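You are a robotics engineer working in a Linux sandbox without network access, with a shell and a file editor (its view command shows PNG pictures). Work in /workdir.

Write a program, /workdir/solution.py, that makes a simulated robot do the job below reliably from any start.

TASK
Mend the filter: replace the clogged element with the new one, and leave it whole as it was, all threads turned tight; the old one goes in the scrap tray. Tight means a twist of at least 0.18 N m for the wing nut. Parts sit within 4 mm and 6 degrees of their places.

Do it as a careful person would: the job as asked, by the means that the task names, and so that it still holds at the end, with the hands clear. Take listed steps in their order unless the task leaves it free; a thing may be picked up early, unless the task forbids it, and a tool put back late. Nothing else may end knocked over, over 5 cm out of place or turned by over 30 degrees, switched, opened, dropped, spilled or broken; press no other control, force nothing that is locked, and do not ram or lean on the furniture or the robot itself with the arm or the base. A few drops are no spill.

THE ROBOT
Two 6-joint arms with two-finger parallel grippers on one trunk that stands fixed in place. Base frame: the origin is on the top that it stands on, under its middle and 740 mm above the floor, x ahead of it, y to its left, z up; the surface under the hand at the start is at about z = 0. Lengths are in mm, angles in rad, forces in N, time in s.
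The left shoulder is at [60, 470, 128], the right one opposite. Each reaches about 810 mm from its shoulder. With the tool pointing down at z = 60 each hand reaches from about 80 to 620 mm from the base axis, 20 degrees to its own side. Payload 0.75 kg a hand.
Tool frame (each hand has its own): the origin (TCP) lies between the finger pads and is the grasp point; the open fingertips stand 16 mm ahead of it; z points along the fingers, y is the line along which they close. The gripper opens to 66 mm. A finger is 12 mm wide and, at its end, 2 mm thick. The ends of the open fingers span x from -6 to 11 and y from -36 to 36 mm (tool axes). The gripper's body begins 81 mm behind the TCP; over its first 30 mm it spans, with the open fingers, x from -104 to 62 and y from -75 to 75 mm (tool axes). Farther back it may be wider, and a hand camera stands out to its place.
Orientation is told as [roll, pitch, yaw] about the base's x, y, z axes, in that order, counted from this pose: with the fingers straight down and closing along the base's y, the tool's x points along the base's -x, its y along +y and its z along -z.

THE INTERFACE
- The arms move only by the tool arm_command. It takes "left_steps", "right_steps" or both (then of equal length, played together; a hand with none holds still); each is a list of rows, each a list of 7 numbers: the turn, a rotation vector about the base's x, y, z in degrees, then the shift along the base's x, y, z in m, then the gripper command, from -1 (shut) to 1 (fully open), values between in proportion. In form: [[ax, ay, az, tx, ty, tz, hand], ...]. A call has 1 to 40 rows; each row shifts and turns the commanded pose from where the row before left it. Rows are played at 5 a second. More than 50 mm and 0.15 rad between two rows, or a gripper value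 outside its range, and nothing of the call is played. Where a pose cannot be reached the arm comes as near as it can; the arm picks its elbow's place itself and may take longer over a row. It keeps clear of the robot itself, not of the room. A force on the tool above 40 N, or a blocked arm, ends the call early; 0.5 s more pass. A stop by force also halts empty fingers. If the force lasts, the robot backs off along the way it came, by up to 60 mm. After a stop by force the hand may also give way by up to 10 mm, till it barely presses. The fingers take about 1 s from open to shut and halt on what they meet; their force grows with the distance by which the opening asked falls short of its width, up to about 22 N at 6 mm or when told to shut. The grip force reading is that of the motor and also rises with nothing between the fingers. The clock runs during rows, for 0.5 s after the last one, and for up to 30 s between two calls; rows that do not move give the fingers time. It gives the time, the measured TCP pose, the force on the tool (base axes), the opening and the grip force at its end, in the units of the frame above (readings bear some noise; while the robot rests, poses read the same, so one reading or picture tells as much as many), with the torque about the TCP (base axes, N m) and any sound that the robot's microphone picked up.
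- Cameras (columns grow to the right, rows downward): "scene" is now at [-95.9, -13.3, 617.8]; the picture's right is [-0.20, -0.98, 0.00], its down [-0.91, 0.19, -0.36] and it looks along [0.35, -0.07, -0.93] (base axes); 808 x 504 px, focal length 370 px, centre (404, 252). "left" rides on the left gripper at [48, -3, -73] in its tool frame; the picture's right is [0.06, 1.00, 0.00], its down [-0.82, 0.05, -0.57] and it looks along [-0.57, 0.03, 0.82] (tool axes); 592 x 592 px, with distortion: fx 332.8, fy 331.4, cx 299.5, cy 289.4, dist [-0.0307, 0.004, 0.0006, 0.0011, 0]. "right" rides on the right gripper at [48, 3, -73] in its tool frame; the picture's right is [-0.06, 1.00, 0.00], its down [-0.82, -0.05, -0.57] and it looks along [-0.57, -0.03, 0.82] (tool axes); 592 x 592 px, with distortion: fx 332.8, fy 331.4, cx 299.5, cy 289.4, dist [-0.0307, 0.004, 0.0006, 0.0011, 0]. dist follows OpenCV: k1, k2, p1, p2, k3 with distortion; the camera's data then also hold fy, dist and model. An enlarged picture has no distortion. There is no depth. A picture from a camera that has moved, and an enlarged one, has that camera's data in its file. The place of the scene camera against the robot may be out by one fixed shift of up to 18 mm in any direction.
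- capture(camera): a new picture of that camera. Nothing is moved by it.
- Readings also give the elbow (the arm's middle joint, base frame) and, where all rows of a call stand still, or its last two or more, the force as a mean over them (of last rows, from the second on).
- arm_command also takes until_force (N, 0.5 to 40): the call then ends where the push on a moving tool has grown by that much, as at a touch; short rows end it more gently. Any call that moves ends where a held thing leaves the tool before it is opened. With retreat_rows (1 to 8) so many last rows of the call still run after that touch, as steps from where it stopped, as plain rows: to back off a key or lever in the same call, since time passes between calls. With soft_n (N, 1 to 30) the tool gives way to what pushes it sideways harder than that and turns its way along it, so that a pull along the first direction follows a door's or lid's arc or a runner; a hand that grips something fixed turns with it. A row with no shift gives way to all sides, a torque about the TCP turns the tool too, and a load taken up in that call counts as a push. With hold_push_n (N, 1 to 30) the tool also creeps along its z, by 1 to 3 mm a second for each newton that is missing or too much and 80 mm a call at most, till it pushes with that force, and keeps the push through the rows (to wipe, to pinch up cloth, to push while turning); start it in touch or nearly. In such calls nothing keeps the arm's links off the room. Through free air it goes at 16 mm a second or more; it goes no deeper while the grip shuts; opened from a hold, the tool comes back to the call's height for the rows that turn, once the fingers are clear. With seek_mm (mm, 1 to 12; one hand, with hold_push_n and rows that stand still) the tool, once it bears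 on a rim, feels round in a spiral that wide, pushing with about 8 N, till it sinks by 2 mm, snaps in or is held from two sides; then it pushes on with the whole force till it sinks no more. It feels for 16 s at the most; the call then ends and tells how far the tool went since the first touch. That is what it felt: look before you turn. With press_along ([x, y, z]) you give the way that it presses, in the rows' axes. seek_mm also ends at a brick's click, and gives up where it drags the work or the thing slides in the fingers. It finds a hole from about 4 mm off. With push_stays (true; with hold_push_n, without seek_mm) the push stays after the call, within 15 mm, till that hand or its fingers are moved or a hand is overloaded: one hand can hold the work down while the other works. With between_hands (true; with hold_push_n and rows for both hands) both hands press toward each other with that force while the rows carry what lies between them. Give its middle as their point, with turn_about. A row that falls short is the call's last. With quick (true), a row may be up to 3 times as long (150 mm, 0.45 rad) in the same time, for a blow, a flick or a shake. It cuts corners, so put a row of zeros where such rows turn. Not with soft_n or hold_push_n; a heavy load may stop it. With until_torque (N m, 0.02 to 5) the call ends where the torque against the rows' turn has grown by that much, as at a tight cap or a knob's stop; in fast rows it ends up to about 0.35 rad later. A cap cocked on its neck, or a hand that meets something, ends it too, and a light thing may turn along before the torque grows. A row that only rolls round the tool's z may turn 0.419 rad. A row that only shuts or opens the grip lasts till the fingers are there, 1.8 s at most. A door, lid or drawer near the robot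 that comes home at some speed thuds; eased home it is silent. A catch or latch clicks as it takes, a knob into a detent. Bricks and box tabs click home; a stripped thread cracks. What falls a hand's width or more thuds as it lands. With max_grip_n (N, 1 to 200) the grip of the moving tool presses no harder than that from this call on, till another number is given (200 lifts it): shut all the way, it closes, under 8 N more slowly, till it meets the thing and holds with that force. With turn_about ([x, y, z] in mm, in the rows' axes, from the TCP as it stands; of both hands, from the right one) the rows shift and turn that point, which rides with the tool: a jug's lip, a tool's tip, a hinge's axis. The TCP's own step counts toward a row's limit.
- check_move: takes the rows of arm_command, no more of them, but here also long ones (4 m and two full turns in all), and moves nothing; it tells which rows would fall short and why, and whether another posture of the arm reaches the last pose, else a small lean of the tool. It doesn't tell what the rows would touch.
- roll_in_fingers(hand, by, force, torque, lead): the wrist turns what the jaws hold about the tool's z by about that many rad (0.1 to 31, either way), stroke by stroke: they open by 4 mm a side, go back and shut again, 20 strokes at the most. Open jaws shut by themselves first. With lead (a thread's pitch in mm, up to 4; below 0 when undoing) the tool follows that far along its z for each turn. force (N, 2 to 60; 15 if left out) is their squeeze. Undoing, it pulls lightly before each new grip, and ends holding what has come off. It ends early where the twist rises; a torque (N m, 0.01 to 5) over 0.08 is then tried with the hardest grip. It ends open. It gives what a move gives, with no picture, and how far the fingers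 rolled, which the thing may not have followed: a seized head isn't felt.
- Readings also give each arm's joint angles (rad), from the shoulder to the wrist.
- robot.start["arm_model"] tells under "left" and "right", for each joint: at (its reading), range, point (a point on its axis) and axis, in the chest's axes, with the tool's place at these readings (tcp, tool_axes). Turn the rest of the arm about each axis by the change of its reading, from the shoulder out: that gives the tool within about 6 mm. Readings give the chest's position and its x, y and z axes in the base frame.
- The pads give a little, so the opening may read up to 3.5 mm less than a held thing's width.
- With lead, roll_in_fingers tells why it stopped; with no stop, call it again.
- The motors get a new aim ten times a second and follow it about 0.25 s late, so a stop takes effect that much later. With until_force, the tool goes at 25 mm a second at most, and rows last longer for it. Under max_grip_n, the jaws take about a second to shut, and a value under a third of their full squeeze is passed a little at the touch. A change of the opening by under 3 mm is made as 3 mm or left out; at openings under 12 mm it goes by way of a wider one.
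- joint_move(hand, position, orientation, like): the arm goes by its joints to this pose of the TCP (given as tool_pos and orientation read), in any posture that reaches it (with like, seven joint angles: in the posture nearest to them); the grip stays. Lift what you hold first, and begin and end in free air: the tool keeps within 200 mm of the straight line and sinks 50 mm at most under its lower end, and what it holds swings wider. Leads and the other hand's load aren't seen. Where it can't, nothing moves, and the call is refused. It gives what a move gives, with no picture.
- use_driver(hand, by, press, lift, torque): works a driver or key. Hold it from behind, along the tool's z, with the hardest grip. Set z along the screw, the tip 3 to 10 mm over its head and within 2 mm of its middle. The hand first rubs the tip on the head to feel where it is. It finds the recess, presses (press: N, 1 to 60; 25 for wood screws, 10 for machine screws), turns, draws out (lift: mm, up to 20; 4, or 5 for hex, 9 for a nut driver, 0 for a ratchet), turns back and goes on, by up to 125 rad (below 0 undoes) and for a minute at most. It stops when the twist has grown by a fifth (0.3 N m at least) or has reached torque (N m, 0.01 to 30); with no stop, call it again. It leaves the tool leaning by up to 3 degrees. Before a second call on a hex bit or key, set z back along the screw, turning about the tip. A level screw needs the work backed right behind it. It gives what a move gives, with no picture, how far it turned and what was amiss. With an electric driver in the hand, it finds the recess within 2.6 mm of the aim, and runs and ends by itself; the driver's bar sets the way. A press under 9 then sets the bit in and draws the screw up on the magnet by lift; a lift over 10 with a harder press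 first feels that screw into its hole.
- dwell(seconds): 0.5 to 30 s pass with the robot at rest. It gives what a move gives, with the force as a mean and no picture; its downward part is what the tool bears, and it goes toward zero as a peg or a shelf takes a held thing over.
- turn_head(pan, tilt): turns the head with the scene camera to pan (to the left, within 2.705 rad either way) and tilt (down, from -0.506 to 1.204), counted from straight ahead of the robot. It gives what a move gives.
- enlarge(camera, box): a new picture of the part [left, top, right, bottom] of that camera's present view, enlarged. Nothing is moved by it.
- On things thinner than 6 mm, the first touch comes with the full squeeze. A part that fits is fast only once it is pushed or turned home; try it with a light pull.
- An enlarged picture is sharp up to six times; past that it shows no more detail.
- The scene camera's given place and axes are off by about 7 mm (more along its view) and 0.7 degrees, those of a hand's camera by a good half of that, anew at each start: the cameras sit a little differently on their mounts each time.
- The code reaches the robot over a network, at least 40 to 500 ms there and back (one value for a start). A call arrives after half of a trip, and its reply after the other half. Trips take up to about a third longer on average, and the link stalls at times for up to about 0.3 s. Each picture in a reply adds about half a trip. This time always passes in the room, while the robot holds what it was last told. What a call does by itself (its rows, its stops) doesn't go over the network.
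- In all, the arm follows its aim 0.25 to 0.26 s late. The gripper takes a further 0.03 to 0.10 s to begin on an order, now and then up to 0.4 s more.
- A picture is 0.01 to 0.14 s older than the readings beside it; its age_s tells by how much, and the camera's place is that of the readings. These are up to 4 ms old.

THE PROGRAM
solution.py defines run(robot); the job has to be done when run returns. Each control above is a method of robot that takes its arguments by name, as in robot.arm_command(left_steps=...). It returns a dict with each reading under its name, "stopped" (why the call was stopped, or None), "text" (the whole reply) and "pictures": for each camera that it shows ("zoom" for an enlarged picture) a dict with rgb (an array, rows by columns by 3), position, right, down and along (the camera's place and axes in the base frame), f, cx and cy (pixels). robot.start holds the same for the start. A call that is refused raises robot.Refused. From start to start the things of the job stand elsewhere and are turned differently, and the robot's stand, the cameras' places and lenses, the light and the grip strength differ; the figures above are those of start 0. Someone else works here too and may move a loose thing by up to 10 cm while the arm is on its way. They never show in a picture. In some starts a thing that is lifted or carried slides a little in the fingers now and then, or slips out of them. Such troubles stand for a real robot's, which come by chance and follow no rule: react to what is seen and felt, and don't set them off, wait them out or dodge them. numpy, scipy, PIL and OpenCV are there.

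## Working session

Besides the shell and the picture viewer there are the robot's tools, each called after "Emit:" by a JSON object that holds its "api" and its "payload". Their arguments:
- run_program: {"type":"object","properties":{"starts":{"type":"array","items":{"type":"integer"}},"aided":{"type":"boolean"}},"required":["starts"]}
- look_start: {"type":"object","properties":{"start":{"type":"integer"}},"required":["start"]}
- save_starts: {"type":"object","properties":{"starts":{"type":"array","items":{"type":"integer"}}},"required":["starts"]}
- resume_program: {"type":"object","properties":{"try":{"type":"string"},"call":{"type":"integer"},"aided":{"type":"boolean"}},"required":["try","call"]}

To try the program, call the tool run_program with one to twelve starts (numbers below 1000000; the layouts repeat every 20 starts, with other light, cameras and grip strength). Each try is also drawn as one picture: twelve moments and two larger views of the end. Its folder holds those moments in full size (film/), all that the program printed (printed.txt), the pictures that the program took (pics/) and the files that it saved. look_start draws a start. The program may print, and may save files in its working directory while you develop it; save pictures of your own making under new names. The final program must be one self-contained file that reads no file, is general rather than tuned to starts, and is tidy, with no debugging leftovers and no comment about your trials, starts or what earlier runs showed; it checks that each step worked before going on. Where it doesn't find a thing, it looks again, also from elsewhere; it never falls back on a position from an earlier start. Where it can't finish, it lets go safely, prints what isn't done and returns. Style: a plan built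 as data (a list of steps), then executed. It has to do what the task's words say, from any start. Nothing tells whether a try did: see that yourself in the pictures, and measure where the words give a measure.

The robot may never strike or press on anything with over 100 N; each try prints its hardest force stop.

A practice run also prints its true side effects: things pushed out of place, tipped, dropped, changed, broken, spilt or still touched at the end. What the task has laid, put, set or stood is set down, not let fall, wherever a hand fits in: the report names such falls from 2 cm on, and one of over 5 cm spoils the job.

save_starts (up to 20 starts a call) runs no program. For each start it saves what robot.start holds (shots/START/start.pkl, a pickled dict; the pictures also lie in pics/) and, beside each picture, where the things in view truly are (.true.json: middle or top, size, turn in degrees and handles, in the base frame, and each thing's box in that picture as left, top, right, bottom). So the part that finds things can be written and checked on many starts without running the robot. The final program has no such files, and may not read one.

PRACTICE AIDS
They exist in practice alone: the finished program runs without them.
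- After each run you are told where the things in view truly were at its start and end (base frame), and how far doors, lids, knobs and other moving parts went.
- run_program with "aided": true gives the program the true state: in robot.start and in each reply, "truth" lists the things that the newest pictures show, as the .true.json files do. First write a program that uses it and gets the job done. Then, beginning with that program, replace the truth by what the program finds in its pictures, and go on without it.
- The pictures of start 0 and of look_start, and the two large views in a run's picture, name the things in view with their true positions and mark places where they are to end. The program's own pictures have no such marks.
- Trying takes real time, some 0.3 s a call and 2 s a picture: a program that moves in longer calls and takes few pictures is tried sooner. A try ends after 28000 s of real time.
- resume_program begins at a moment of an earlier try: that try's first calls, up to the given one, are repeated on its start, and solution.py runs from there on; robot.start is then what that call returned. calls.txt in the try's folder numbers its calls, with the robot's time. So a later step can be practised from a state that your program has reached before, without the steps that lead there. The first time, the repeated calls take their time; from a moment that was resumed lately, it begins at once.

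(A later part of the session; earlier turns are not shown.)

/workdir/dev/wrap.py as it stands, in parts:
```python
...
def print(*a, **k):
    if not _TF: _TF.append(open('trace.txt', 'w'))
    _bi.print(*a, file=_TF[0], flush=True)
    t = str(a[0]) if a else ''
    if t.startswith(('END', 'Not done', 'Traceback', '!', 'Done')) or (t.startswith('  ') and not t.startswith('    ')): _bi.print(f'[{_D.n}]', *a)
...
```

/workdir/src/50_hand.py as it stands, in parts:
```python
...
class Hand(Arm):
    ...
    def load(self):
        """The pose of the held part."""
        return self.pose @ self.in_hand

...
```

```bash
cd /workdir && grep -n "sag" runs/031_start116/trace.txt | awk 'NR%6==0' | sed -e 's/  */ /g' | sed -e 's/ o [0-9.]* F.*off/ off/' | cut -c1-200 | head -120; cat dev/wrap.py | head -150
```

```text
28: [27] 29s settle miss [0. 0.2 1.3] r at [335.2 -61.5 163.1] yaw 90 J6 -0.62 off [-12.9 -13.1 -0.1] sag [ 1 -14 -18 0 2 0]
38: [38] 47s roll -3.1 False r at [334.4 -61. 161.3] yaw -90 J6 2.50 off [-15. -13. -0.9] sag [ 1 -13 -16 3 3 2]
48: [51] 64s settle miss [-0.4 0.2 -0. ] r at [334.8 -61.5 162.2] yaw -92 J6 2.53 off [-15.6 -13.1 -0.5] sag [ 1 -16 -13 1 2 -1]
56: [60] 79s opening r at [334.2 -60.9 163. ] yaw -91 J6 2.53 off [-15.6 -13. -0.4] sag [ 1 -16 -13 1 2 -1]
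64: [69] 94s roll 3.1 False r at [334.1 -61.7 164.3] yaw 89 J6 -0.61 off [-15.7 -12.7 -0.4] sag [ 1 -16 -13 1 2 -1]
72: [81] 112s opening r at [335.2 -61.2 163.9] yaw 88 J6 -0.59 off [-15.4 -13.1 -0.7] sag [ 1 -16 -11 1 2 0]
80: [93] 130s roll -3.1 False r at [334.2 -60.8 167.2] yaw -93 J6 2.57 off [-15.4 -12.7 -0.3] sag [ -2 -17 -14 1 3 -4]
90: [104] 145s settle miss [ 1.2 -0. -0.2] r at [336.3 -61.7 165.9] yaw -95 J6 2.59 off [-15.4 -13. -0.4] sag [ -2 -17 -20 1 7 -4]
98: [113] 159s opening r at [334.4 -62.3 169.1] yaw -95 J6 2.60 off [-15.6 -13. -0.4] sag [ -2 -17 -20 1 7 -4]
106: [123] 175s roll 3.1 False r at [334.1 -62.4 171.2] yaw 84 J6 -0.54 off [-15.6 -13.1 -0.2] sag [ -2 -17 -19 1 7 -2]
114: [133] 190s opening r at [334.4 -60.9 170. ] yaw 83 J6 -0.52 off [-15.6 -12.9 -0.7] sag [ -2 -17 -16 1 3 -2]
122: [142] 205s roll -3.1 False r at [335.1 -62.2 171.5] yaw -98 J6 2.65 off [-15.5 -12.8 -0.4] sag [ -2 -16 -18 1 6 0]
132: [155] 223s settle miss [ 0.8 -0.6 -1.4] r at [336. -62.3 167.4] yaw -98 J6 2.65 off [-15.5 -12.9 -0.4] sag [ -2 -17 -9 2 0 -1]
143: [168] 244s opening r at [240.4 -65.5 234.6] yaw 7 J6 0.99 off [-15.5 -12.9 -0.4] sag [ -1 -16 -12 1 -1 -2]
167: [184] 270s settle miss [ 0.2 -0.6 0.7] r at [335.4 -62.3 147.4] yaw 60 J6 -0.09 off [-13.6 -13.2 -0.2] sag [ -2 -19 -11 -1 -1 -4]
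178: [195] 293s cross miss [-5.3 -1.9 3.7] r at [ 190.9 -447.7 353.5] yaw 45 J6 -0.54 off [-13.6 -13.2 -0.2] sag [ 0 -12 -17 0 2 -2]
200: [210] 312s opening r at [334.9 -62.6 124.8] yaw 60 J6 -0.09 off [-13.6 -14. 0.4] sag [ 0 -20 -10 -1 -5 -2]
218: [225] 346s cross miss [ 0.1 0.4 -3.8] l at [302.1 -3.8 224.2] yaw -60 J6 0.02 off [-13.6 -14. 0.4] sag [ -1 -20 -11 3 -3 -2]
233: [240] 370s cross miss [ 0.8 -0.1 2. ] l at [338.7 204.9 150.5] yaw -45 J6 0.04 off [-6.2 -0.1 -6.2] sag [ 1 -25 -8 0 -5 -5]
250: [251] 390s cross miss [ 1.7 -1.2 -1.9] r at [ 180.8 -201. 119.1] yaw 60 J6 0.10 off [-13.6 -14. -0.1] sag [ 6 -18 -10 -1 5 8]
262: [267] 411s cross miss [-2.3 -0.8 1.8] r at [332.9 -62.5 241.8] yaw 60 J6 -0.10 off [-13.6 -14. 1.1] sag [ 8 -13 -17 -4 4 9]
281: [305] 465s ease_to True miss [-0.5 0.3 0.2] r at [ 98.5 -99.3 18.7] yaw 90 J6 -0.10 off [-13.2 -14. 0.1] sag [ 7 -23 -6 -7 -2 8]
296: [327] 495s ease_to True miss [0.7 0.6 2.8] r at [337.6 -60.5 123.2] yaw 60 J6 -0.10 off [-13.4 -13.9 -0.5] sag [ 6 -27 -5 -4 -1 4]
310: [338] 511s settle miss [0.6 0.1 0.2] r at [ 424.6 -211.2 70.2] yaw 45 J6 -0.15 off [-13.5 -13.8 -0.6] sag [ 7 -24 -6 -6 0 8]
330: [360] 539s settle miss [-0.2 0.1 1.7] r at [335.8 -62. 237.2] yaw 60 J6 -0.10 off [-14.3 -13.3 -1.7] sag [ 6 -37 8 -4 -8 5]
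356: [388] 574s cross miss [3. 0.5 1.3] r at [ 263.8 -243.2 79.8] yaw 105 J6 -0.97 off [-13.2 -12.6 -0.5] sag [ 9 -29 0 -4 -4 6]
367: [402] 594s cross miss [-3. -1.3 5.6] r at [332.2 -63.1 202.1] yaw 60 J6 -0.08 off [-13.2 -12.6 0.1] sag [ 8 -27 -4 -5 -6 5]
388: [420] 618s ease_to True miss [ 0.2 0.6 -0.3] r at [335.4 -61.2 171. ] yaw 59 J6 -0.06 off [-13.7 -13.7 -0.8] sag [ 7 -31 1 -5 -6 3]
398: [428] 631s opening r at [335.1 -63.3 170.2] yaw -116 J6 2.99 off [-14.4 -14. -0.8] sag [ 7 -31 1 -5 -5 6]
406: [436] 648s roll 3.1 False r at [336.5 -60.2 172.6] yaw 65 J6 -0.16 off [-13.8 -13.6 -0.3] sag [ 7 -31 1 -5 -5 6]
416: [448] 667s settle miss [ 0.4 0.8 -1.4] r at [335.6 -60.9 166.4] yaw 65 J6 -0.16 off [-13.9 -14.1 -0.4] sag [ 8 -34 8 -3 -5 9]
424: [458] 686s opening r at [335.7 -61.8 168.1] yaw 65 J6 -0.17 off [-13.5 -13.8 -0.3] sag [ 8 -36 12 -3 -5 11]
432: [468] 708s roll -3.1 False r at [334.9 -62.8 168.2] yaw -115 J6 2.97 off [-13.7 -13.7 -0.4] sag [ 8 -38 15 -5 -7 9]
440: [477] 725s opening r at [337.6 -60.4 170.5] yaw -115 J6 2.97 off [-13.6 -13.8 -0.1] sag [ 8 -41 15 -5 -12 12]
450: [489] 745s cross miss [2.3 3.8 2.1] r at [337.5 -58. 215.1] yaw 64 J6 -0.17 off [-13.8 -14. -0.3] sag [ 8 -42 15 -5 -26 12]
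464: [515] 776s opening r at [338.3 -55.4 175.6] yaw 63 J6 -0.14 off [-13.8 -14. -0.4] sag [ 8 -42 15 -3 -20 10]
476: [533] 801s settle miss [2.1 2.8 3. ] r at [337.3 -58.9 169.9] yaw 66 J6 -0.19 off [-13.9 -13.9 -0.7] sag [ 8 -42 15 -4 -24 9]
488: [549] 823s cross miss [ 2.4 3.3 10.6] r at [337.6 -58.4 223.6] yaw 66 J6 -0.20 off [-13.8 -14. -0.2] sag [ 10 -42 15 -4 -26 9]
502: [575] 855s opening r at [338.7 -53.9 178.3] yaw 66 J6 -0.19 off [-14. -13.8 -0.4] sag [ 11 -42 15 -7 -25 10]
514: [593] 881s settle miss [3.2 3.9 3.5] r at [338.3 -57.8 170.5] yaw 65 J6 -0.17 off [-13.8 -14. -0.7] sag [ 11 -42 15 -6 -26 9]
526: [609] 904s cross miss [1.2 4.5 2.2] r at [336.4 -57.2 215.2] yaw 65 J6 -0.17 off [-13.9 -13.9 -0.3] sag [ 9 -42 15 -6 -24 3]
540: [635] 934s opening r at [338.5 -56.6 175.8] yaw 65 J6 -0.17 off [-13.7 -13.8 -0.4] sag [ 10 -42 15 -5 -26 9]
552: [653] 959s settle miss [0.8 1.7 3.2] r at [336. -60. 170.3] yaw 61 J6 -0.09 off [-13.8 -13.8 -0.6] sag [ 10 -42 15 -5 -22 11]
564: [669] 982s cross miss [2.5 3.8 2.8] r at [337.6 -57.9 215.8] yaw 61 J6 -0.11 off [-13.7 -14. -0.2] sag [ 10 -42 15 -5 -26 7]
578: [695] 1012s opening r at [338.3 -55.2 175.5] yaw 63 J6 -0.13 off [-13.8 -14.1 -0.3] sag [ 10 -42 15 -6 -25 10]
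590: [713] 1038s settle miss [1.8 3.4 5.2] r at [337. -58.3 172.3] yaw 65 J6 -0.17 off [-13.9 -13.9 -0.7] sag [ 9 -42 15 -6 -26 9]
602: [729] 1061s cross miss [1.7 3.3 3.6] r at [336.9 -58.4 216.6] yaw 65 J6 -0.18 off [-13.7 -13.6 -0.1] sag [ 9 -42 15 -6 -24 6]
618: [749] 1092s settle miss [-0.9 0.3 0.1] r at [334.3 -61.4 164.7] yaw -116 J6 2.96 off [-15.6 -12.4 -1.5] sag [ 5 -41 15 3 -11 4]
631: [762] 1109s opening r at [342.1 -50.9 220.6] yaw 65 J6 -0.18 off [-14.1 -13.9 -0. ] sag [ 5 -42 15 -4 -26 4]
646: [787] 1140s settle miss [1.8 2.2 4.2] r at [337. -59.5 170. ] yaw 64 J6 -0.15 off [-13.9 -13.8 -0.2] sag [ 5 -42 15 -4 -23 7]
658: [804] 1165s ease_to True miss [3.7 4.4 2.9] r at [338.9 -57.3 170.1] yaw 62 J6 -0.13 off [-13.7 -13.9 -0.7] sag [ 5 -42 15 -4 -26 8]
669: [823] 1189s opening r at [344. -48.7 224.1] yaw 63 J6 -0.14 off [-14. -14.2 -0.2] sag [ 5 -42 15 -4 -26 8]


# ================= DEV WRAPPER
import pickle as _pk, sys as _sys, os as _os, time as _time, traceback as _tb, copy as _copy
np.set_printoptions(precision=1, suppress=True, linewidth=200)
exec(open('/workdir/dev/util.py').read())
np.set_printoptions(precision=1, suppress=True, linewidth=200)
import builtins as _bi
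_TF = []
def print(*a, **k):
    if not _TF: _TF.append(open('trace.txt', 'w'))
    _bi.print(*a, file=_TF[0], flush=True)
    t = str(a[0]) if a else ''
    if t.startswith(('END', 'Not done', 'Traceback', '!', 'Done')) or (t.startswith('  ') and not t.startswith('    ')): _bi.print(f'[{_D.n}]', *a)
class _D: n = 0; log = []; job = None; k = 0; fits = []; t = 0; truth = {}
class _Robot:
    def __init__(s, r): s.r = r; s.start = r.start; s.Refused = r.Refused
    def __getattr__(s, name):
        def f(**k):
            _D.n += 1
            r = getattr(s.r, name)(**k)
            _D.t = r.get('t', _D.t)
            rec = {a: b for a, b in r.items() if a != 'pictures'}
            rec.update(n=_D.n, name=name, args=k); _D.log.append(rec)
            for t in r.get('truth') or []:
                if 'centre' in t: _D.truth[t['name']] = (_D.n, t)
            if r.get('stopped') or 'seek_mm' in k or 'out of reach' in r.get('text', ''):
                h = 'left' if 'left_steps' in k or k.get('hand') == 'left' else 'right'
                print(f'    [{_D.n}] STOP', r.get('stopped'), '|', [l for l in r['text'].split('\n') if not l.startswith(('t:', 'left', 'right', 'chest', 'head', 'stopped'))], r.get(h + '_tool_pos'), r.get(h + '_contact_force'), r.get(h + '_moment'))
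            return r
        return f
_locate = locate
_TN = {'wing nut': 'wing nut', 'cover': 'filter cover', 'spring': 'hold-down spring', 'new element': 'new element', 'clogged element': 'clogged element'}
def _truth(name):
    n, t = _D.truth.get(_TN.get(name, name), (None, None))
    return '' if t is None else f"TRUE[{n}] {t['centre'][:2]} z{t['foot_top_z']} yaw{t['yaw']} tilt{t['tilt']}"
def locate(view, bodies, own, starts, doubt, slack, pivot):
    t0 = _time.time()
    pose, share = _locate(view, bodies, own, starts, doubt, slack, pivot)
    fr = _sys._getframe(1)
    while fr.f_code.co_name in ('<genexpr>', 'best_of'): fr = fr.f_back
    who = fr.f_code.co_name; part = fr.f_locals.get('part') or (fr.f_locals['self'].held if who == 'see_load' else None)
    part = part or next((p for p in _D.job.bench.parts.values() if p.loose_shape is bodies[own][0]), None)
    name = part.name if part is not None and who != 'pin' else ''
    d = pose(pivot) - starts[0](pivot)
    print(f'    [{_D.n}] {_D.t:.0f}s {who} {name} share {share:.2f} moved {d} at {pose.p} tilt {np.degrees(pose.z[:2]) if pose.tilt < 30 or pose.tilt > 150 else round(pose.tilt)} yaw {np.degrees(pose.yaw):.0f}', _truth(name), f'({_time.time()-t0:.1f}s)')
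    B = list(bodies); B[own] = (B[own][0], pose); _D.k += 1
    _os.makedirs('dbg', exist_ok=True)
    im = overlay(view, B, [own]); cv2.putText(im, f'{_D.n} {who} {name} {share:.2f}', (3, 18), 0, 0.6, (255, 255, 0), 2)
    cv2.imwrite(f'dbg/{_D.n:04d}_{_D.k:03d}_{who}.jpg', im[..., ::-1], [1, 88])
    _D.fits.append(dict(n=_D.n, who=who, name=name, cam=(view.camera.R, view.camera.p), gains=view.gains, own=own, doubt=doubt, slack=slack, pivot=pivot,
        starts=[(s.R, s.p) for s in starts], pose=(pose.R, pose.p), share=share,
        bodies=[([(s.points.astype(np.float32), s.colour, s.weight, s.facing) for s in S], (P.R, P.p)) for S, P in bodies]))
    return pose, share
def _trace(cls, name, after=None):
    f = getattr(cls, name)
    def g(self, *a, **k):
        r = f(self, *a, **k)
        if after: after(self, a, k, r)
        return r
    setattr(cls, name, g)
def _show(h, what):
    print(f'    [{_D.n}] {_D.t:.0f}s {what} {h.side[0]} at {h.pose.p} yaw {np.degrees(h.pose.yaw):.0f} J6 {h.joints[5]:.2f} o {h.opening} F {h.reading("contact_force")} M {h.reading("moment").tolist()}',
          f'load {h.load.p} {np.degrees(h.load.z[:2])}' if h.held else '', 'off', h.offset, 'sag', (h.sag * 1000).round().astype(int))
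_trace(Hand, 'settle', lambda s, a, k, r: _show(s, f'settle miss {s.pose.p - a[0].p}'))
_trace(Hand, 'touch_down', lambda s, a, k, r: _show(s, f'touch_down {r}'))
_trace(Hand, 'ease_to', lambda s, a, k, r: _show(s, f'ease_to {r} miss {s.pose.p - a[0].p}'))
_trace(Hand, 'set_opening', lambda s, a, k, r: _show(s, f'opening'))
_trace(Job, 'cross', lambda s, a, k, r: _show(a[0], f'cross miss {a[0].pose.p - a[1].p}'))
_trace(Hand, 'roll', lambda s, a, k, r: _show(s, f'roll {a[0]:.1f} {r}'))
_trace(Hand, 'turn_on', lambda s, a, k, r: print(f'    [{_D.n}] turn_on J6 {s.joints[5]:.3f} M {s.twist} o {s.opening}'))
_trace(Job, 'twist_home', lambda s, a, k, r: print(f'! twist_home {r} M {a[0].twist} friction {a[1]:.2f}'))
_trace(Bench, 'route', lambda s, a, k, r: a[1] is a[0].pose and print('    route', a[0].name, a[1].p, f'tilt {a[1].tilt:.0f} yaw {np.degrees(a[1].yaw):.0f}', a[2] and a[2].p, r and (r.hand.side, r.last_lean, round(np.degrees(r.pose.yaw)))))
_trace(Bench, 'landing', lambda s, a, k, r: print('    landing', k, r and (r[0], a[0].lean, round(np.degrees(r[1].yaw)))))
_trace(Bench, 'way_out', lambda s, a, k, r: print('! way_out', a[0].name, a[0].pose(a[0].middle), r[0] and (r[0].hand.side, r[0].pose.p, round(180 - r[0].pose.tilt), round(np.degrees(r[0].pose.yaw))), r[1]))
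_init = Job.__init__
def _i(self, robot): _init(self, robot); _D.job = self
Job.__init__ = _i
_carry = carry_out
def _snap(job):
    H = [{k: v for k, v in h.__dict__.items() if k in ('lens', 'lens_share', 'gains', 'skew', 'offset', 'trim', 'in_hand', 'gripped', 'grip_width', 'lean', 'knows_filter', 'resting', 'sag', 'command', 'command_known', 'grip')} for h in job.hands]
    enc = lambda v: ('POSE', v.R, v.p) if isinstance(v, Pose) else v
    return dict(hands=[{k: _copy.deepcopy(enc(v)) for k, v in h.items()} for h in H], held=[h.held and h.held.name for h in job.hands],
        bench={k: _copy.deepcopy(enc(v)) for k, v in job.bench.__dict__.items() if k in ('filter', 'tray', 'leaflet', 'head', 'scene_shift', 'gains', 'bad_spots')},
        parts={n: {k: _copy.deepcopy(enc(v)) for k, v in p.__dict__.items() if k in ('place', 'pose')} for n, p in job.bench.parts.items()},
        state={k: v for k, v in job.link.state.items() if k != 'pictures'})
_D.snaps = {}
def carry_out(job, action, names, **kw):
    k = [i for i, s in enumerate(PLAN) if s[1] is action and s[2] == names][0]
    print(f'=== STEP {k} at call {_D.n}, t={_D.t}'); _D.snaps[k] = (_D.n, _snap(job))
    return _carry(job, action, names, **kw)
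def restore(robot, run_name, step):
    """A job in the state that an earlier run had before a step."""
    S = _pk.load(open(f'/workdir/runs/{run_name}/snaps.pkl', 'rb')); n, s = S['snaps'][step]; _D.n = n
    start = dict(s['state']); start['pictures'] = S['pictures']; start.update({k: v for k, v in robot.start.items() if k != 'pictures'})
    robot.start = start
    job = Job(robot); dec = lambda v: Pose(v[1], v[2]) if isinstance(v, tuple) and len(v) == 3 and isinstance(v[0], str) else v
    for h, d, held in zip(job.hands, s['hands'], s['held']):
        h.__dict__.update({k: dec(v) for k, v in d.items()}); h.held = held and job.bench.parts[held]
    job.bench.__dict__.update({k: dec(v) for k, v in s['bench'].items()})
    for n, d in s['parts'].items(): job.bench.parts[n].__dict__.update({k: dec(v) for k, v in d.items()})
    for p in job.bench.parts.values():
        if p.pose is None: p.place = None
    if S['overview']:
        v = View.__new__(View); v.__dict__.update(S['overview']); v.rgb = v.rgb.astype(np.float32); v.camera = Pose(*v.camera); job.bench.overview = v
    return job
_run = run
def run(robot):
    r = _Robot(robot); t0 = _time.time(); c0 = _time.process_time()
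    try: (dev_run if 'dev_run' in globals() else _run)(r)
    except Exception: print(_tb.format_exc())
    finally:
        print(f'END calls {_D.n} sim {_D.t} real {_time.time()-t0:.0f} cpu {_time.process_time()-c0:.0f}')
        _pk.dump(_D.log, open('log.pkl', 'wb')); _pk.dump(_D.fits, open('fits.pkl', 'wb'))
        ov = _D.job and _D.job.bench.overview
        _D.job and _D.snaps.setdefault('end', (_D.n, _snap(_D.job)))
        _pk.dump(dict(snaps=_D.snaps, pictures=r.start.get('pictures'), overview=ov and {**ov.__dict__, 'rgb': ov.rgb.astype(np.float16), 'camera': (ov.camera.R, ov.camera.p)}), open('snaps.pkl', 'wb'))
```

```bash
cd /workdir && cat > /tmp/sagstat.py <<'E'
import re,glob,numpy as np,os
SAG=np.array([0,-17,-10,0,-1,0])
for f in sorted(glob.glob('runs/0[23]*_start*/trace.txt')):
    run=f.split('/')[1]
    if int(run[:3])<23: continue
    mx=np.zeros(6);last=None;step=0;at=[None]*6
    for l in open(f):
        m=re.match(r'=== STEP (\d+)',l)
        if m: step=int(m.group(1))
        m=re.search(r'sag \[(.*)\]',l)
        if m:
            s=np.array(m.group(1).split(),float)-SAG
            for j in range(6):
                if abs(s[j])>abs(mx[j]): mx[j]=s[j];at[j]=step
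            last=s
    if last is not None: print(run,mx.astype(int),at,'last',last.astype(int), '<<<' if abs(mx).max()>=20 else '')
E
python3 /tmp/sagstat.py
```

```text
023_start32 [-3  5 -5 -5 -6 -6] [2, 11, 2, 2, 2, 2] last [-2  5 -2 -2  2 -1] 
023_start33 [ -4  12 -12  -8  14   9] [5, 11, 10, 10, 10, 10] last [ 0 12 -8 -4  9  2] 
023_start34 [ -7  10 -20  -6  16  12] [7, 11, 8, 5, 10, 5] last [  1  10 -10   0   8   1] <<<
023_start35 [ -5 -10 -10   6   6 -12] [5, 8, 5, 5, 3, 5] last [ 5 -3  4  1  0  7] 
023_start36 [ -5 -25  24  -5 -15  -9] [6, 8, 8, 9, 8, 2] last [-5  6 -1 -1  4  1] <<<
023_start37 [  7  -8 -10   8 -10  -6] [3, 8, 4, 5, 10, 9] last [-1  1  1  4 -2 -3] 
023_start38 [ -4   8 -14   5  11  12] [5, 7, 8, 7, 6, 10] last [-1  8 -5 -1  3  5] 
023_start39 [ -8  -8 -14   5   8  -8] [7, 8, 10, 8, 8, 6] last [ 2  6 -7  2  3  3] 
023_start40 [  8  15 -12   6   5 -10] [5, 8, 7, 5, 7, 5] last [ 3  9 -1 -3 -1  2] 
023_start41 [ -9  11  -9   6   7 -10] [7, 7, 8, 6, 8, 5] last [ 2 -1  2  1  0  2] 
023_start42 [ -5  -5 -14   7  13  -8] [10, 6, 8, 10, 7, 2] last [-1  5 -5  3  3 -1] 
023_start43 [-4 -9 -7  4  7  6] [6, 6, 4, 2, 4, 10] last [ 3  3  0 -1  3  5] 
024_start32 [ -4  -9 -10  -5  -7   6] [5, 8, 8, 5, 8, 6] last [-1  1 -2 -1  1 -1] 
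024_start44 [ -4 -12 -13   4   7   8] [8, 7, 8, 9, 5, 4] last [-4 -2  3  0 -2 -2] 
024_start45 [ 17  13  17  -7 -15  -9] [9, 8, 10, 9, 9, 9] last [ 0 -8 12  1 -2  1] 
024_start46 [ 4  5 -9 -4 10  7] [5, 8, 7, 9, 7, 10] last [ 0  4 -1  2  4  2] 
024_start47 [ -7 -18  21   5 -14  -7] [7, 10, 10, 3, 10, 3] last [ 3 -8 13 -2 -6  1] <<<
024_start48 [ -7 -18  19   4 -10  -6] [7, 10, 10, 2, 6, 4] last [ -1 -13  12   0   2   1] 
024_start49 [-10 -18  14   6 -11   7] [8, 8, 6, 9, 8, 2] last [-2 -3  7  0 -2 -1] 
024_start50 [ -5  16 -15   5  10  -8] [7, 8, 8, 5, 7, 5] last [-3  1  3  1  0 -2] 
024_start51 [ 8 11 13 -4  9  9] [6, 6, 10, 2, 5, 10] last [ 2 -3  3  0  0  0] 
024_start52 [  6 -14  15   5 -12  16] [10, 8, 4, 2, 10, 10] last [ 3 -3  3  2 -1  7] 
024_start53 [ 4 -7 -8 -5 13  8] [2, 5, 8, 5, 10, 4] last [ 2  4 -4  0  7  2] 
024_start54 [ -3  -9 -14   4   9   5] [2, 8, 8, 2, 8, 4] last [-1 -1 -3  0  3 -4] 
026_start56 [ 11 -11 -19  -6  14  16] [7, 8, 8, 8, 7, 7] last [-1 -6  4  1 -5  1] 
026_start63 [  6 -10   9  -7   8  -6] [5, 8, 6, 3, 5, 2] last [-6 -1  4  0  0 -3] 
026_start65 [  8 -18  22   3 -15  11] [5, 10, 10, 2, 10, 5] last [ 0 -9  9  2 -4  2] <<<
026_start66 [ -6  24 -25   4  11   6] [7, 7, 6, 6, 6, 5] last [ 5  3 -1 -3 -1  5] <<<
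026_start67 [  5 -11   9   2  -9   6] [9, 8, 10, 2, 8, 9] last [ 3  5 -3 -1  3  3] 
026_start68 [-2 -8  7  3 -6 -8] [2, 6, 10, 4, 5, 5] last [-2  7  3 -1 -2  2] 
026_start69 [ -9 -11 -14   3  10   7] [8, 8, 9, 7, 2, 9] last [-2  5 -5  2  3 -1] 
026_start70 [  2  -4 -13  -4   9  -6] [3, 2, 8, 10, 8, 10] last [ 1  1  3 -2 -1 -1] 
026_start71 [ -7  -8 -14   5   9 -22] [7, 8, 8, 8, 8, 2] last [ 2 -2  5  0 -3  0] <<<
026_start72 [ -8 -12 -17  13  20 -11] [10, 8, 8, 8, 9, 9] last [-2 -4 -1  1  0 -2] <<<
026_start73 [-10 -10  10  -7 -11 -10] [7, 8, 2, 7, 8, 7] last [ 0  1  1 -1 -3  0] 
026_start74 [  3 -13   7  -5  -7   8] [5, 8, 6, 5, 6, 5] last [ 1  0 -2  2  0  0] 
027_start56 [  4 -18  19   5  10  -7] [4, 6, 7, 10, 9, 5] last [-3  0  4  3  0 -3] 
027_start63 [-11 -16  24  -5 -11 -14] [8, 8, 10, 5, 10, 7] last [  1 -11  19   1  -1   3] <<<
027_start66 [ 5 -9 -6  5  7  7] [8, 6, 8, 10, 7, 8] last [-2  4  2  3 -2 -2] 
027_start75 [ -5  -7 -17   4  10 -12] [6, 2, 6, 5, 6, 5] last [-3  3 -3  0  3 -7] 
027_start76 [ -5 -25  25  12 -25  10] [6, 10, 10, 10, 10, 9] last [ -1 -20  20   3 -19   3] <<<
027_start77 [ -9 -14  18   6 -13  -6] [8, 10, 10, 9, 10, 5] last [-4 -9 13  1 -7  1] 
027_start78 [-5 -7 -7 -4  7  9] [11, 2, 3, 2, 2, 2] last [-5  1 -2  2 -2 -4] 
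027_start79 [ 11  16 -15   9   9  11] [8, 6, 6, 10, 4, 8] last [-2  5 -1  3 -2 -1] 
027_start80 [-6 10  9 -6  7  6] [6, 6, 9, 5, 6, 5] last [ 4  2  2 -1 -2  3] 
027_start81 [  9   8 -13  -6  10  11] [5, 8, 8, 3, 9, 6] last [-3  0  1  3  1 -3] 
027_start82 [-5  5 -7  4  7 -9] [5, 5, 8, 6, 9, 10] last [-1  4  2  4 -2 -4] 
027_start84 [  7 -15 -11   4  12   8] [7, 8, 6, 8, 6, 7] last [-5  3 -7  2  7 -7] 
028_start76 [  5 -18  25  -5 -18   6] [7, 10, 10, 5, 10, 7] last [  0 -13  20   2 -13   0] <<<
028_start78 [ -4 -20  25  -3 -14   7] [6, 10, 10, 2, 10, 7] last [ -2 -15  20   0  -9   0] <<<
028_start80 [ 6  6 -6  4  5  7] [5, 6, 5, 4, 5, 5] last [-4  3  1 -1 -1 -6] 
028_start85 [  6 -14  14  -4   8  -6] [8, 8, 4, 10, 7, 6] last [ 2 -3  1 -2 -3 -3] 
028_start87 [  7  10 -25   6  13  -8] [11, 6, 8, 10, 8, 10] last [ 7  5 -5  0  3  2] <<<
028_start88 [ 2  7 -8 -4  6  9] [5, 11, 8, 2, 3, 2] last [-1  7 -1  0  1  0] 
028_start89 [ -3 -20  18   6 -15  12] [5, 8, 6, 10, 8, 10] last [ 2 -9  3  0 -4  3] <<<
028_start90 [-3 -8  6 -4  5  5] [6, 2, 2, 5, 2, 2] last [ 0  6 -1 -1  3 -5] 
028_start91 [ -7 -11   9   5   7  -8] [5, 2, 2, 6, 8, 6] last [-3  4 -3  2  1 -4] 
028_start92 [ -7   9 -22  -5  12 -11] [9, 8, 6, 6, 6, 9] last [ 0  7 -6  5  5 -4] <<<
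028_start93 [  9  -7 -14  -6  11  -8] [9, 5, 8, 10, 8, 5] last [ 4  7  0 -1  0  2] 
028_start94 [ -5 -25  25   4 -22  -5] [6, 8, 8, 5, 8, 9] last [ 1 -3 10 -1 -5 -1] <<<
029_start100 [-11  17 -15  10  11 -13] [8, 9, 8, 8, 8, 8] last [ 6 12  4  1 -3 -2] 
029_start102 [ -5 -11  -6   8   6  -7] [7, 7, 8, 7, 2, 9] last [ 0  4  1 -1  1  1] 
029_start104 [  7  22 -25   5  25   7] [5, 5, 6, 5, 8, 5] last [-2  1 -4  2  6 -2] <<<
029_start105 [  6  15  20   6 -18   9] [5, 7, 9, 3, 9, 5] last [-4  3 -7  3  1 -1] <<<
029_start106 [  7  13  -8  -7 -10   8] [7, 5, 6, 5, 10, 7] last [-4 -1  1  0  1 -5] 
029_start108 [ -7  14 -11   5   7  -9] [2, 2, 2, 2, 2, 2] last [ 0 10 -5 -1  2 -5] 
029_start110 [ -4   8 -24   6  12 -10] [6, 11, 9, 9, 9, 9] last [ 2  8 -3  0  4 -1] <<<
029_start111 [ 10  -9 -10 -12  13  11] [6, 6, 2, 8, 8, 6] last [-2  5 -6  5  3  5] 
029_start113 [ -8  13 -12   7  13 -13] [8, 8, 8, 8, 8, 8] last [-8  2  2  1  4 -6] 
029_start114 [ -6  11 -16  -5   8 -13] [6, 6, 6, 5, 6, 10] last [ 4  6  0 -1 -5 -7] 
029_start117 [  7  11 -11   4  12   9] [5, 5, 9, 4, 9, 9] last [-3  1  0  1 -1 -4] 
029_start119 [10 10 -9 -8 12 11] [5, 5, 5, 5, 5, 5] last [ 5  6  0 -2  4  8] 
030_start100 [ 10 -13  13  -8  12  12] [6, 7, 7, 7, 7, 6] last [-2  5  3  1 -1  4] 
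030_start101 [  7 -15 -12  12   9  16] [5, 8, 10, 8, 2, 10] last [ 0  0  6 -2 -6 10] 
030_start103 [  6 -11  14   9  -7   9] [6, 6, 10, 10, 6, 3] last [ 0 -2  7  4  0  1] 
030_start104 [ 9  8 -8  5  9 13] [5, 5, 8, 3, 8, 5] last [ 1  3 -3  0  2  1] 
030_start107 [  6 -13 -13  -5 -12  -9] [9, 6, 8, 10, 10, 9] last [ 2 -2  5 -2 -7  3] 
030_start109 [ -6  13  14   5 -14 -12] [6, 8, 8, 9, 8, 9] last [-2  1  1  1 -2  0] 
030_start111 [ -7  19 -25  11  25 -12] [5, 7, 6, 8, 6, 8] last [-3 -2  3  4  2 -1] <<<
030_start112 [ 9 10 -7 -5 11 -7] [9, 5, 4, 6, 9, 6] last [ 2  2 -3  0  2  2] 
030_start113 [ 13  19  21  -8 -17  13] [9, 9, 9, 9, 9, 9] last [ 0  1  0 -1 -6 -4] <<<
030_start115 [  9 -10 -10  -9  12  -7] [7, 5, 7, 7, 7, 4] last [ 0 10  0 -9  2 -3] 
030_start117 [  6 -12 -25  -9  17 -10] [8, 8, 10, 10, 10, 9] last [ 0  5 -8 -3  4  0] <<<
030_start119 [-14  13  16  -6 -11 -15] [5, 5, 5, 5, 5, 5] last [ 3  6 13 -3 -9 -1] 
031_start101 [  9  11 -10   7  11  12] [7, 8, 8, 10, 5, 6] last [-2  0  1  7  0 -4] 
031_start102 [ -9  16  20   7 -16  -7] [8, 8, 8, 8, 8, 3] last [-2  5  0  0  0 -3] <<<
031_start106 [  5   8 -11  -3  10   8] [3, 2, 4, 2, 4, 9] last [ 4  0  3 -1 -4  0] 
031_start110 [-19  16 -21  -8 -14 -20] [9, 9, 9, 9, 9, 9] last [  8   8 -16  -5   6  13] <<<
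031_start113 [ -7  14 -20   6  16 -10] [9, 11, 9, 9, 9, 9] last [ -7  14 -18   2  11   2] <<<
031_start116 [ 11 -25  25  -7 -25  12] [10, 8, 8, 7, 10, 10] last [  6 -20  25  -5 -20   9] <<<
031_start118 [ -8  16 -22 -11  16 -15] [9, 9, 9, 9, 9, 9] last [ 0  4 -1  0  4  4] <<<
031_start95 [ -7 -10  16   9 -11  -9] [9, 3, 10, 8, 10, 2] last [ 2 -4 10  0 -5  1] 
031_start96 [ 13  17 -25  19  25 -11] [8, 8, 6, 8, 6, 6] last [ 2 -5  2  4 -1  1] <<<
031_start97 [  9  10 -13   8  10  11] [9, 8, 9, 9, 7, 9] last [-1  0  1  0  1  2] 
031_start98 [ -7 -10  10  -5   7 -10] [2, 10, 10, 5, 10, 8] last [ 2 -5  6  0  2  0] 
031_start99 [  6 -11 -15   9  15  10] [4, 8, 8, 8, 9, 9] last [-4  0  5  1 -3 -2] 
```

```bash
cd /workdir && grep -n "STOP\|STEP" runs/031_start116/trace.txt | cut -c1-260 | head -60; python3 - <<'E'
import pickle
L=pickle.load(open('/workdir/runs/031_start116/log.pkl','rb'))
for r in L:
    if r['name']=='joint_move': print(r['n'],r['args']['hand'],end='; ')
print()
for r in L[440:447]:
    print(r['n'],r['name'],{k:(len(v) if isinstance(v,list) else v) for k,v in r['args'].items()}); print(r['text'][:900])
E
```

```text
2:=== STEP 0 at call 0, t=0
8:=== STEP 1 at call 6, t=6.3
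15:=== STEP 2 at call 16, t=8.0
154:=== STEP 3 at call 174, t=250.6
186:=== STEP 4 at call 199, t=292.6
208:    [216] STOP stopped in row 8 (right hand): the force on the tool changed by as much as was asked; the commanded pose now lies on the row's line, as far along as the tool got | [] [112.8, -87.7, 17.8] [-0.7, -1.7, -0.2] [0.04, -0.06, -0.02]
209:    [217] STOP stopped in row 3 (right hand): the force on the tool changed by as much as was asked; the commanded pose now lies on the row's line, as far along as the tool got | [] [113.0, -86.5, 17.9] [-0.3, -0.9, -0.7] [0.05, -0.06, -0.01]
214:=== STEP 5 at call 221, t=330.2
239:    [244] STOP stopped in row 11 (left hand): the force on the tool changed by as much as was asked; the commanded pose now lies on the row's line, as far along as the tool got | [] [346.7, 210.7, 76.0] [0.8, 0.6, 0.8] [-0.19, -0.11, 0.0]
240:    [245] STOP stopped in row 4 (left hand): the force on the tool changed by as much as was asked; the commanded pose now lies on the row's line, as far along as the tool got | [] [349.0, 208.5, 76.1] [-0.6, 1.2, 1.1] [-0.17, -0.1, 0.01]
247:=== STEP 6 at call 249, t=381.7
275:=== STEP 7 at call 298, t=452.8
301:=== STEP 8 at call 330, t=499.8
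354:=== STEP 9 at call 387, t=569.5
380:=== STEP 10 at call 412, t=604.8
680:=== STEP 11 at call 831, t=1199.9
1 right; 5 left; 220 right; 248 left; 
441 arm_command {'right_steps': 1}
t: 653.3
left_tool_pos: [208.9, 433.3, 353.7]
left_orientation: [0.075, -0.057, -0.777]
left_contact_force: [0.3, 0.5, -0.5]
left_moment: [-0.05, 0.0, 0.04]
left_opening: 66.1
left_gripper_force: 0.1
left_joint angles: [0.295, -0.62, 0.0, 1.684, -0.045, 1.993, -0.501]
left_elbow: [-60.9, 506.9, 407.0]
right_tool_pos: [348.9, -47.9, 167.7]
right_orientation: [-0.036, 0.007, 1.145]
right_contact_force: [-0.8, -1.9, -1.7]
right_moment: [0.02, 0.0, 0.01]
right_opening: 66.1
right_gripper_force: 0.1
right_joint angles: [0.984, 0.571, 0.0, 0.937, -0.037, 1.635, -0.162]
right_elbow: [177.1, -293.0, 348.1]
right joints allow a turn about the tool's z of: [3.142, -2.793]
chest position: [-0.2, -0.2, 127.9]
chest axes: [[1.0, 0.0, 0.0], [0.0, 1.0, 0.0], [0.0, 0.0, 1.0]]
head pan, tilt: [0.0, 1.0]
442 arm_command {'right_steps': 2}
t: 655.2
left_tool_pos: [208.9, 433.3, 353.7]
left_orientation: [0.075, -0.057, -0.777]
left_contact_force: [0.6, -0.2, 0.1]
left_mean force: [0.06, -0.03, 0.04]
left_moment: [-0.03, -0.01, 0.03]
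left_opening: 66.1
left_gripper_force: 0.1
left_joint angles: [0.295, -0.62, 0.0, 1.684, -0.045, 1.993, -0.501]
left_elbow: [-60.9, 506.9, 407.0]
right_tool_pos: [349.1, -48.1, 168.5]
right_orientation: [-0.033, 0.005, 1.143]
right_contact_force: [-1.7, -1.7, 0.6]
right_mean force: [-1.55, -2.31, -0.83]
right_moment: [0.02, 0.0, -0.04]
right_opening: 16.7
right_gripper_force: 23.2
right_joint angles: [0.983, 0.571, 0.0, 0.934, -0.035, 1.637, -0.162]
right_elbow: [178.1, -293.1, 348.0]
right joints allow a turn about the tool's z of: [3.142, -2.793]
chest position: [-0.2, -0.2, 127.9]
chest axes: [[1.0, 0.0, 0.0], [0.0, 1.0, 0.0], [0.0, 0.0, 1.0]]
head pan, tilt: [0.0, 1.0]
443 arm_command {'right_steps': 1}
t: 656.2
left_tool_pos: [208.9, 433.3, 353.7]
left_orientation: [0.075, -0.057, -0.777]
left_contact_force: [0.2, -0.2, -0.4]
left_moment: [-0.02, 0.0, -0.02]
left_opening: 66.1
left_gripper_force: 0.0
left_joint angles: [0.295, -0.62, 0.0, 1.684, -0.045, 1.993, -0.501]
left_elbow: [-60.9, 506.9, 407.0]
right_tool_pos: [349.1, -48.1, 168.5]
right_orientation: [-0.033, 0.005, 1.143]
right_contact_force: [-3.4, -5.5, -0.9]
right_moment: [0.12, -0.04, -0.03]
right_opening: 16.7
right_gripper_force: 22.6
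right_joint angles: [0.983, 0.571, 0.0, 0.934, -0.033, 1.637, -0.162]
right_elbow: [178.1, -293.1, 348.0]
right joints allow a turn about the tool's z of: [3.142, -2.793]
chest position: [-0.2, -0.2, 127.9]
chest axes: [[1.0, 0.0, -0.0001], [0.0, 1.0, 0.0], [0.0001, 0.0, 1.0]]
head pan, tilt: [0.0, 1.0]
444 arm_command {'right_steps': 22, 'until_torque': 0.18}
t: 661.3
left_tool_pos: [208.9, 433.3, 353.7]
left_orientation: [0.075, -0.057, -0.777]
left_contact_force: [-0.4, 0.6, -0.3]
left_moment: [-0.03, -0.04, -0.01]
left_opening: 66.1
left_gripper_force: 0.0
left_joint angles: [0.295, -0.62, 0.0, 1.684, -0.045, 1.993, -0.501]
left_elbow: [-60.9, 506.9, 407.0]
right_tool_pos: [348.9, -48.4, 168.4]
right_orientation: [0.036, -0.012, -1.984]
right_contact_force: [-2.2, -3.2, 0.0]
right_moment: [0.01, 0.14, 0.12]
right_opening: 16.7
right_gripper_force: 23.0
right_joint angles: [0.984, 0.572, 0.0, 0.93, -0.038, 1.642, 2.965]
right_elbow: [178.1, -293.1, 348.0]
right joints allow a turn about the tool's z of: [0.0, -5.934]
chest position: [-0.2, -0.2, 127.9]
chest axes: [[1.0, 0.0, 0.0], [0.0, 1.0, 0.0], [0.0, 0.0, 1.0]]
head pan, tilt: [0.0, 1.0]
445 arm_command {'right_steps': 2}
t: 663.1
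left_tool_pos: [208.9, 433.3, 353.7]
left_orientation: [0.075, -0.057, -0.777]
left_contact_force: [0.4, 0.3, 0.0]
left_mean force: [0.09, -0.11, 0.11]
left_moment: [-0.04, 0.0, -0.02]
left_opening: 66.1
left_gripper_force: 0.1
left_joint angles: [0.295, -0.62, 0.0, 1.684, -0.045, 1.993, -0.501]
left_elbow: [-60.9, 506.9, 407.0]
right_tool_pos: [348.8, -48.5, 169.2]
right_orientation: [0.037, -0.012, -1.993]
right_contact_force: [-2.6, -5.3, -3.4]
right_mean force: [-3.49, -5.34, -2.55]
right_moment: [0.06, -0.03, 0.08]
right_opening: 66.1
right_gripper_force: 0.1
right_joint angles: [0.984, 0.572, 0.0, 0.927, -0.038, 1.646, 2.974]
right_elbow: [178.1, -293.1, 348.0]
right joints allow a turn about the tool's z of: [0.0, -5.934]
chest position: [-0.2, -0.2, 127.9]
chest axes: [[1.0, 0.0, 0.0], [0.0, 1.0, 0.0], [0.0, 0.0, 1.0]]
head pan, tilt: [0.0, 1.0]
446 arm_command {'right_steps': 9}
t: 665.6
left_tool_pos: [208.9, 433.3, 353.7]
left_orientation: [0.075, -0.057, -0.777]
left_contact_force: [-0.7, -0.3, 0.1]
left_moment: [0.0, -0.04, -0.01]
left_opening: 66.1
left_gripper_force: 0.1
left_joint angles: [0.295, -0.62, 0.0, 1.684, -0.045, 1.993, -0.501]
left_elbow: [-60.9, 506.9, 407.0]
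right_tool_pos: [349.4, -46.3, 170.6]
right_orientation: [-0.035, 0.002, 1.157]
right_contact_force: [2.3, 2.8, 1.2]
right_moment: [-0.06, 0.06, -0.06]
right_opening: 66.1
right_gripper_force: 0.1
right_joint angles: [0.984, 0.572, 0.0, 0.923, -0.033, 1.641, -0.176]
right_elbow: [178.1, -293.1, 348.0]
right joints allow a turn about the tool's z of: [3.142, -2.793]
chest position: [-0.2, -0.2, 127.9]
chest axes: [[1.0, 0.0, 0.0], [0.0, 1.0, 0.0], [0.0, 0.0, 1.0]]
head pan, tilt: [0.0, 1.0]
447 enlarge {'camera': 'right', 'box': 4}
1.76 times; it has an f, cx and cy of its own
```

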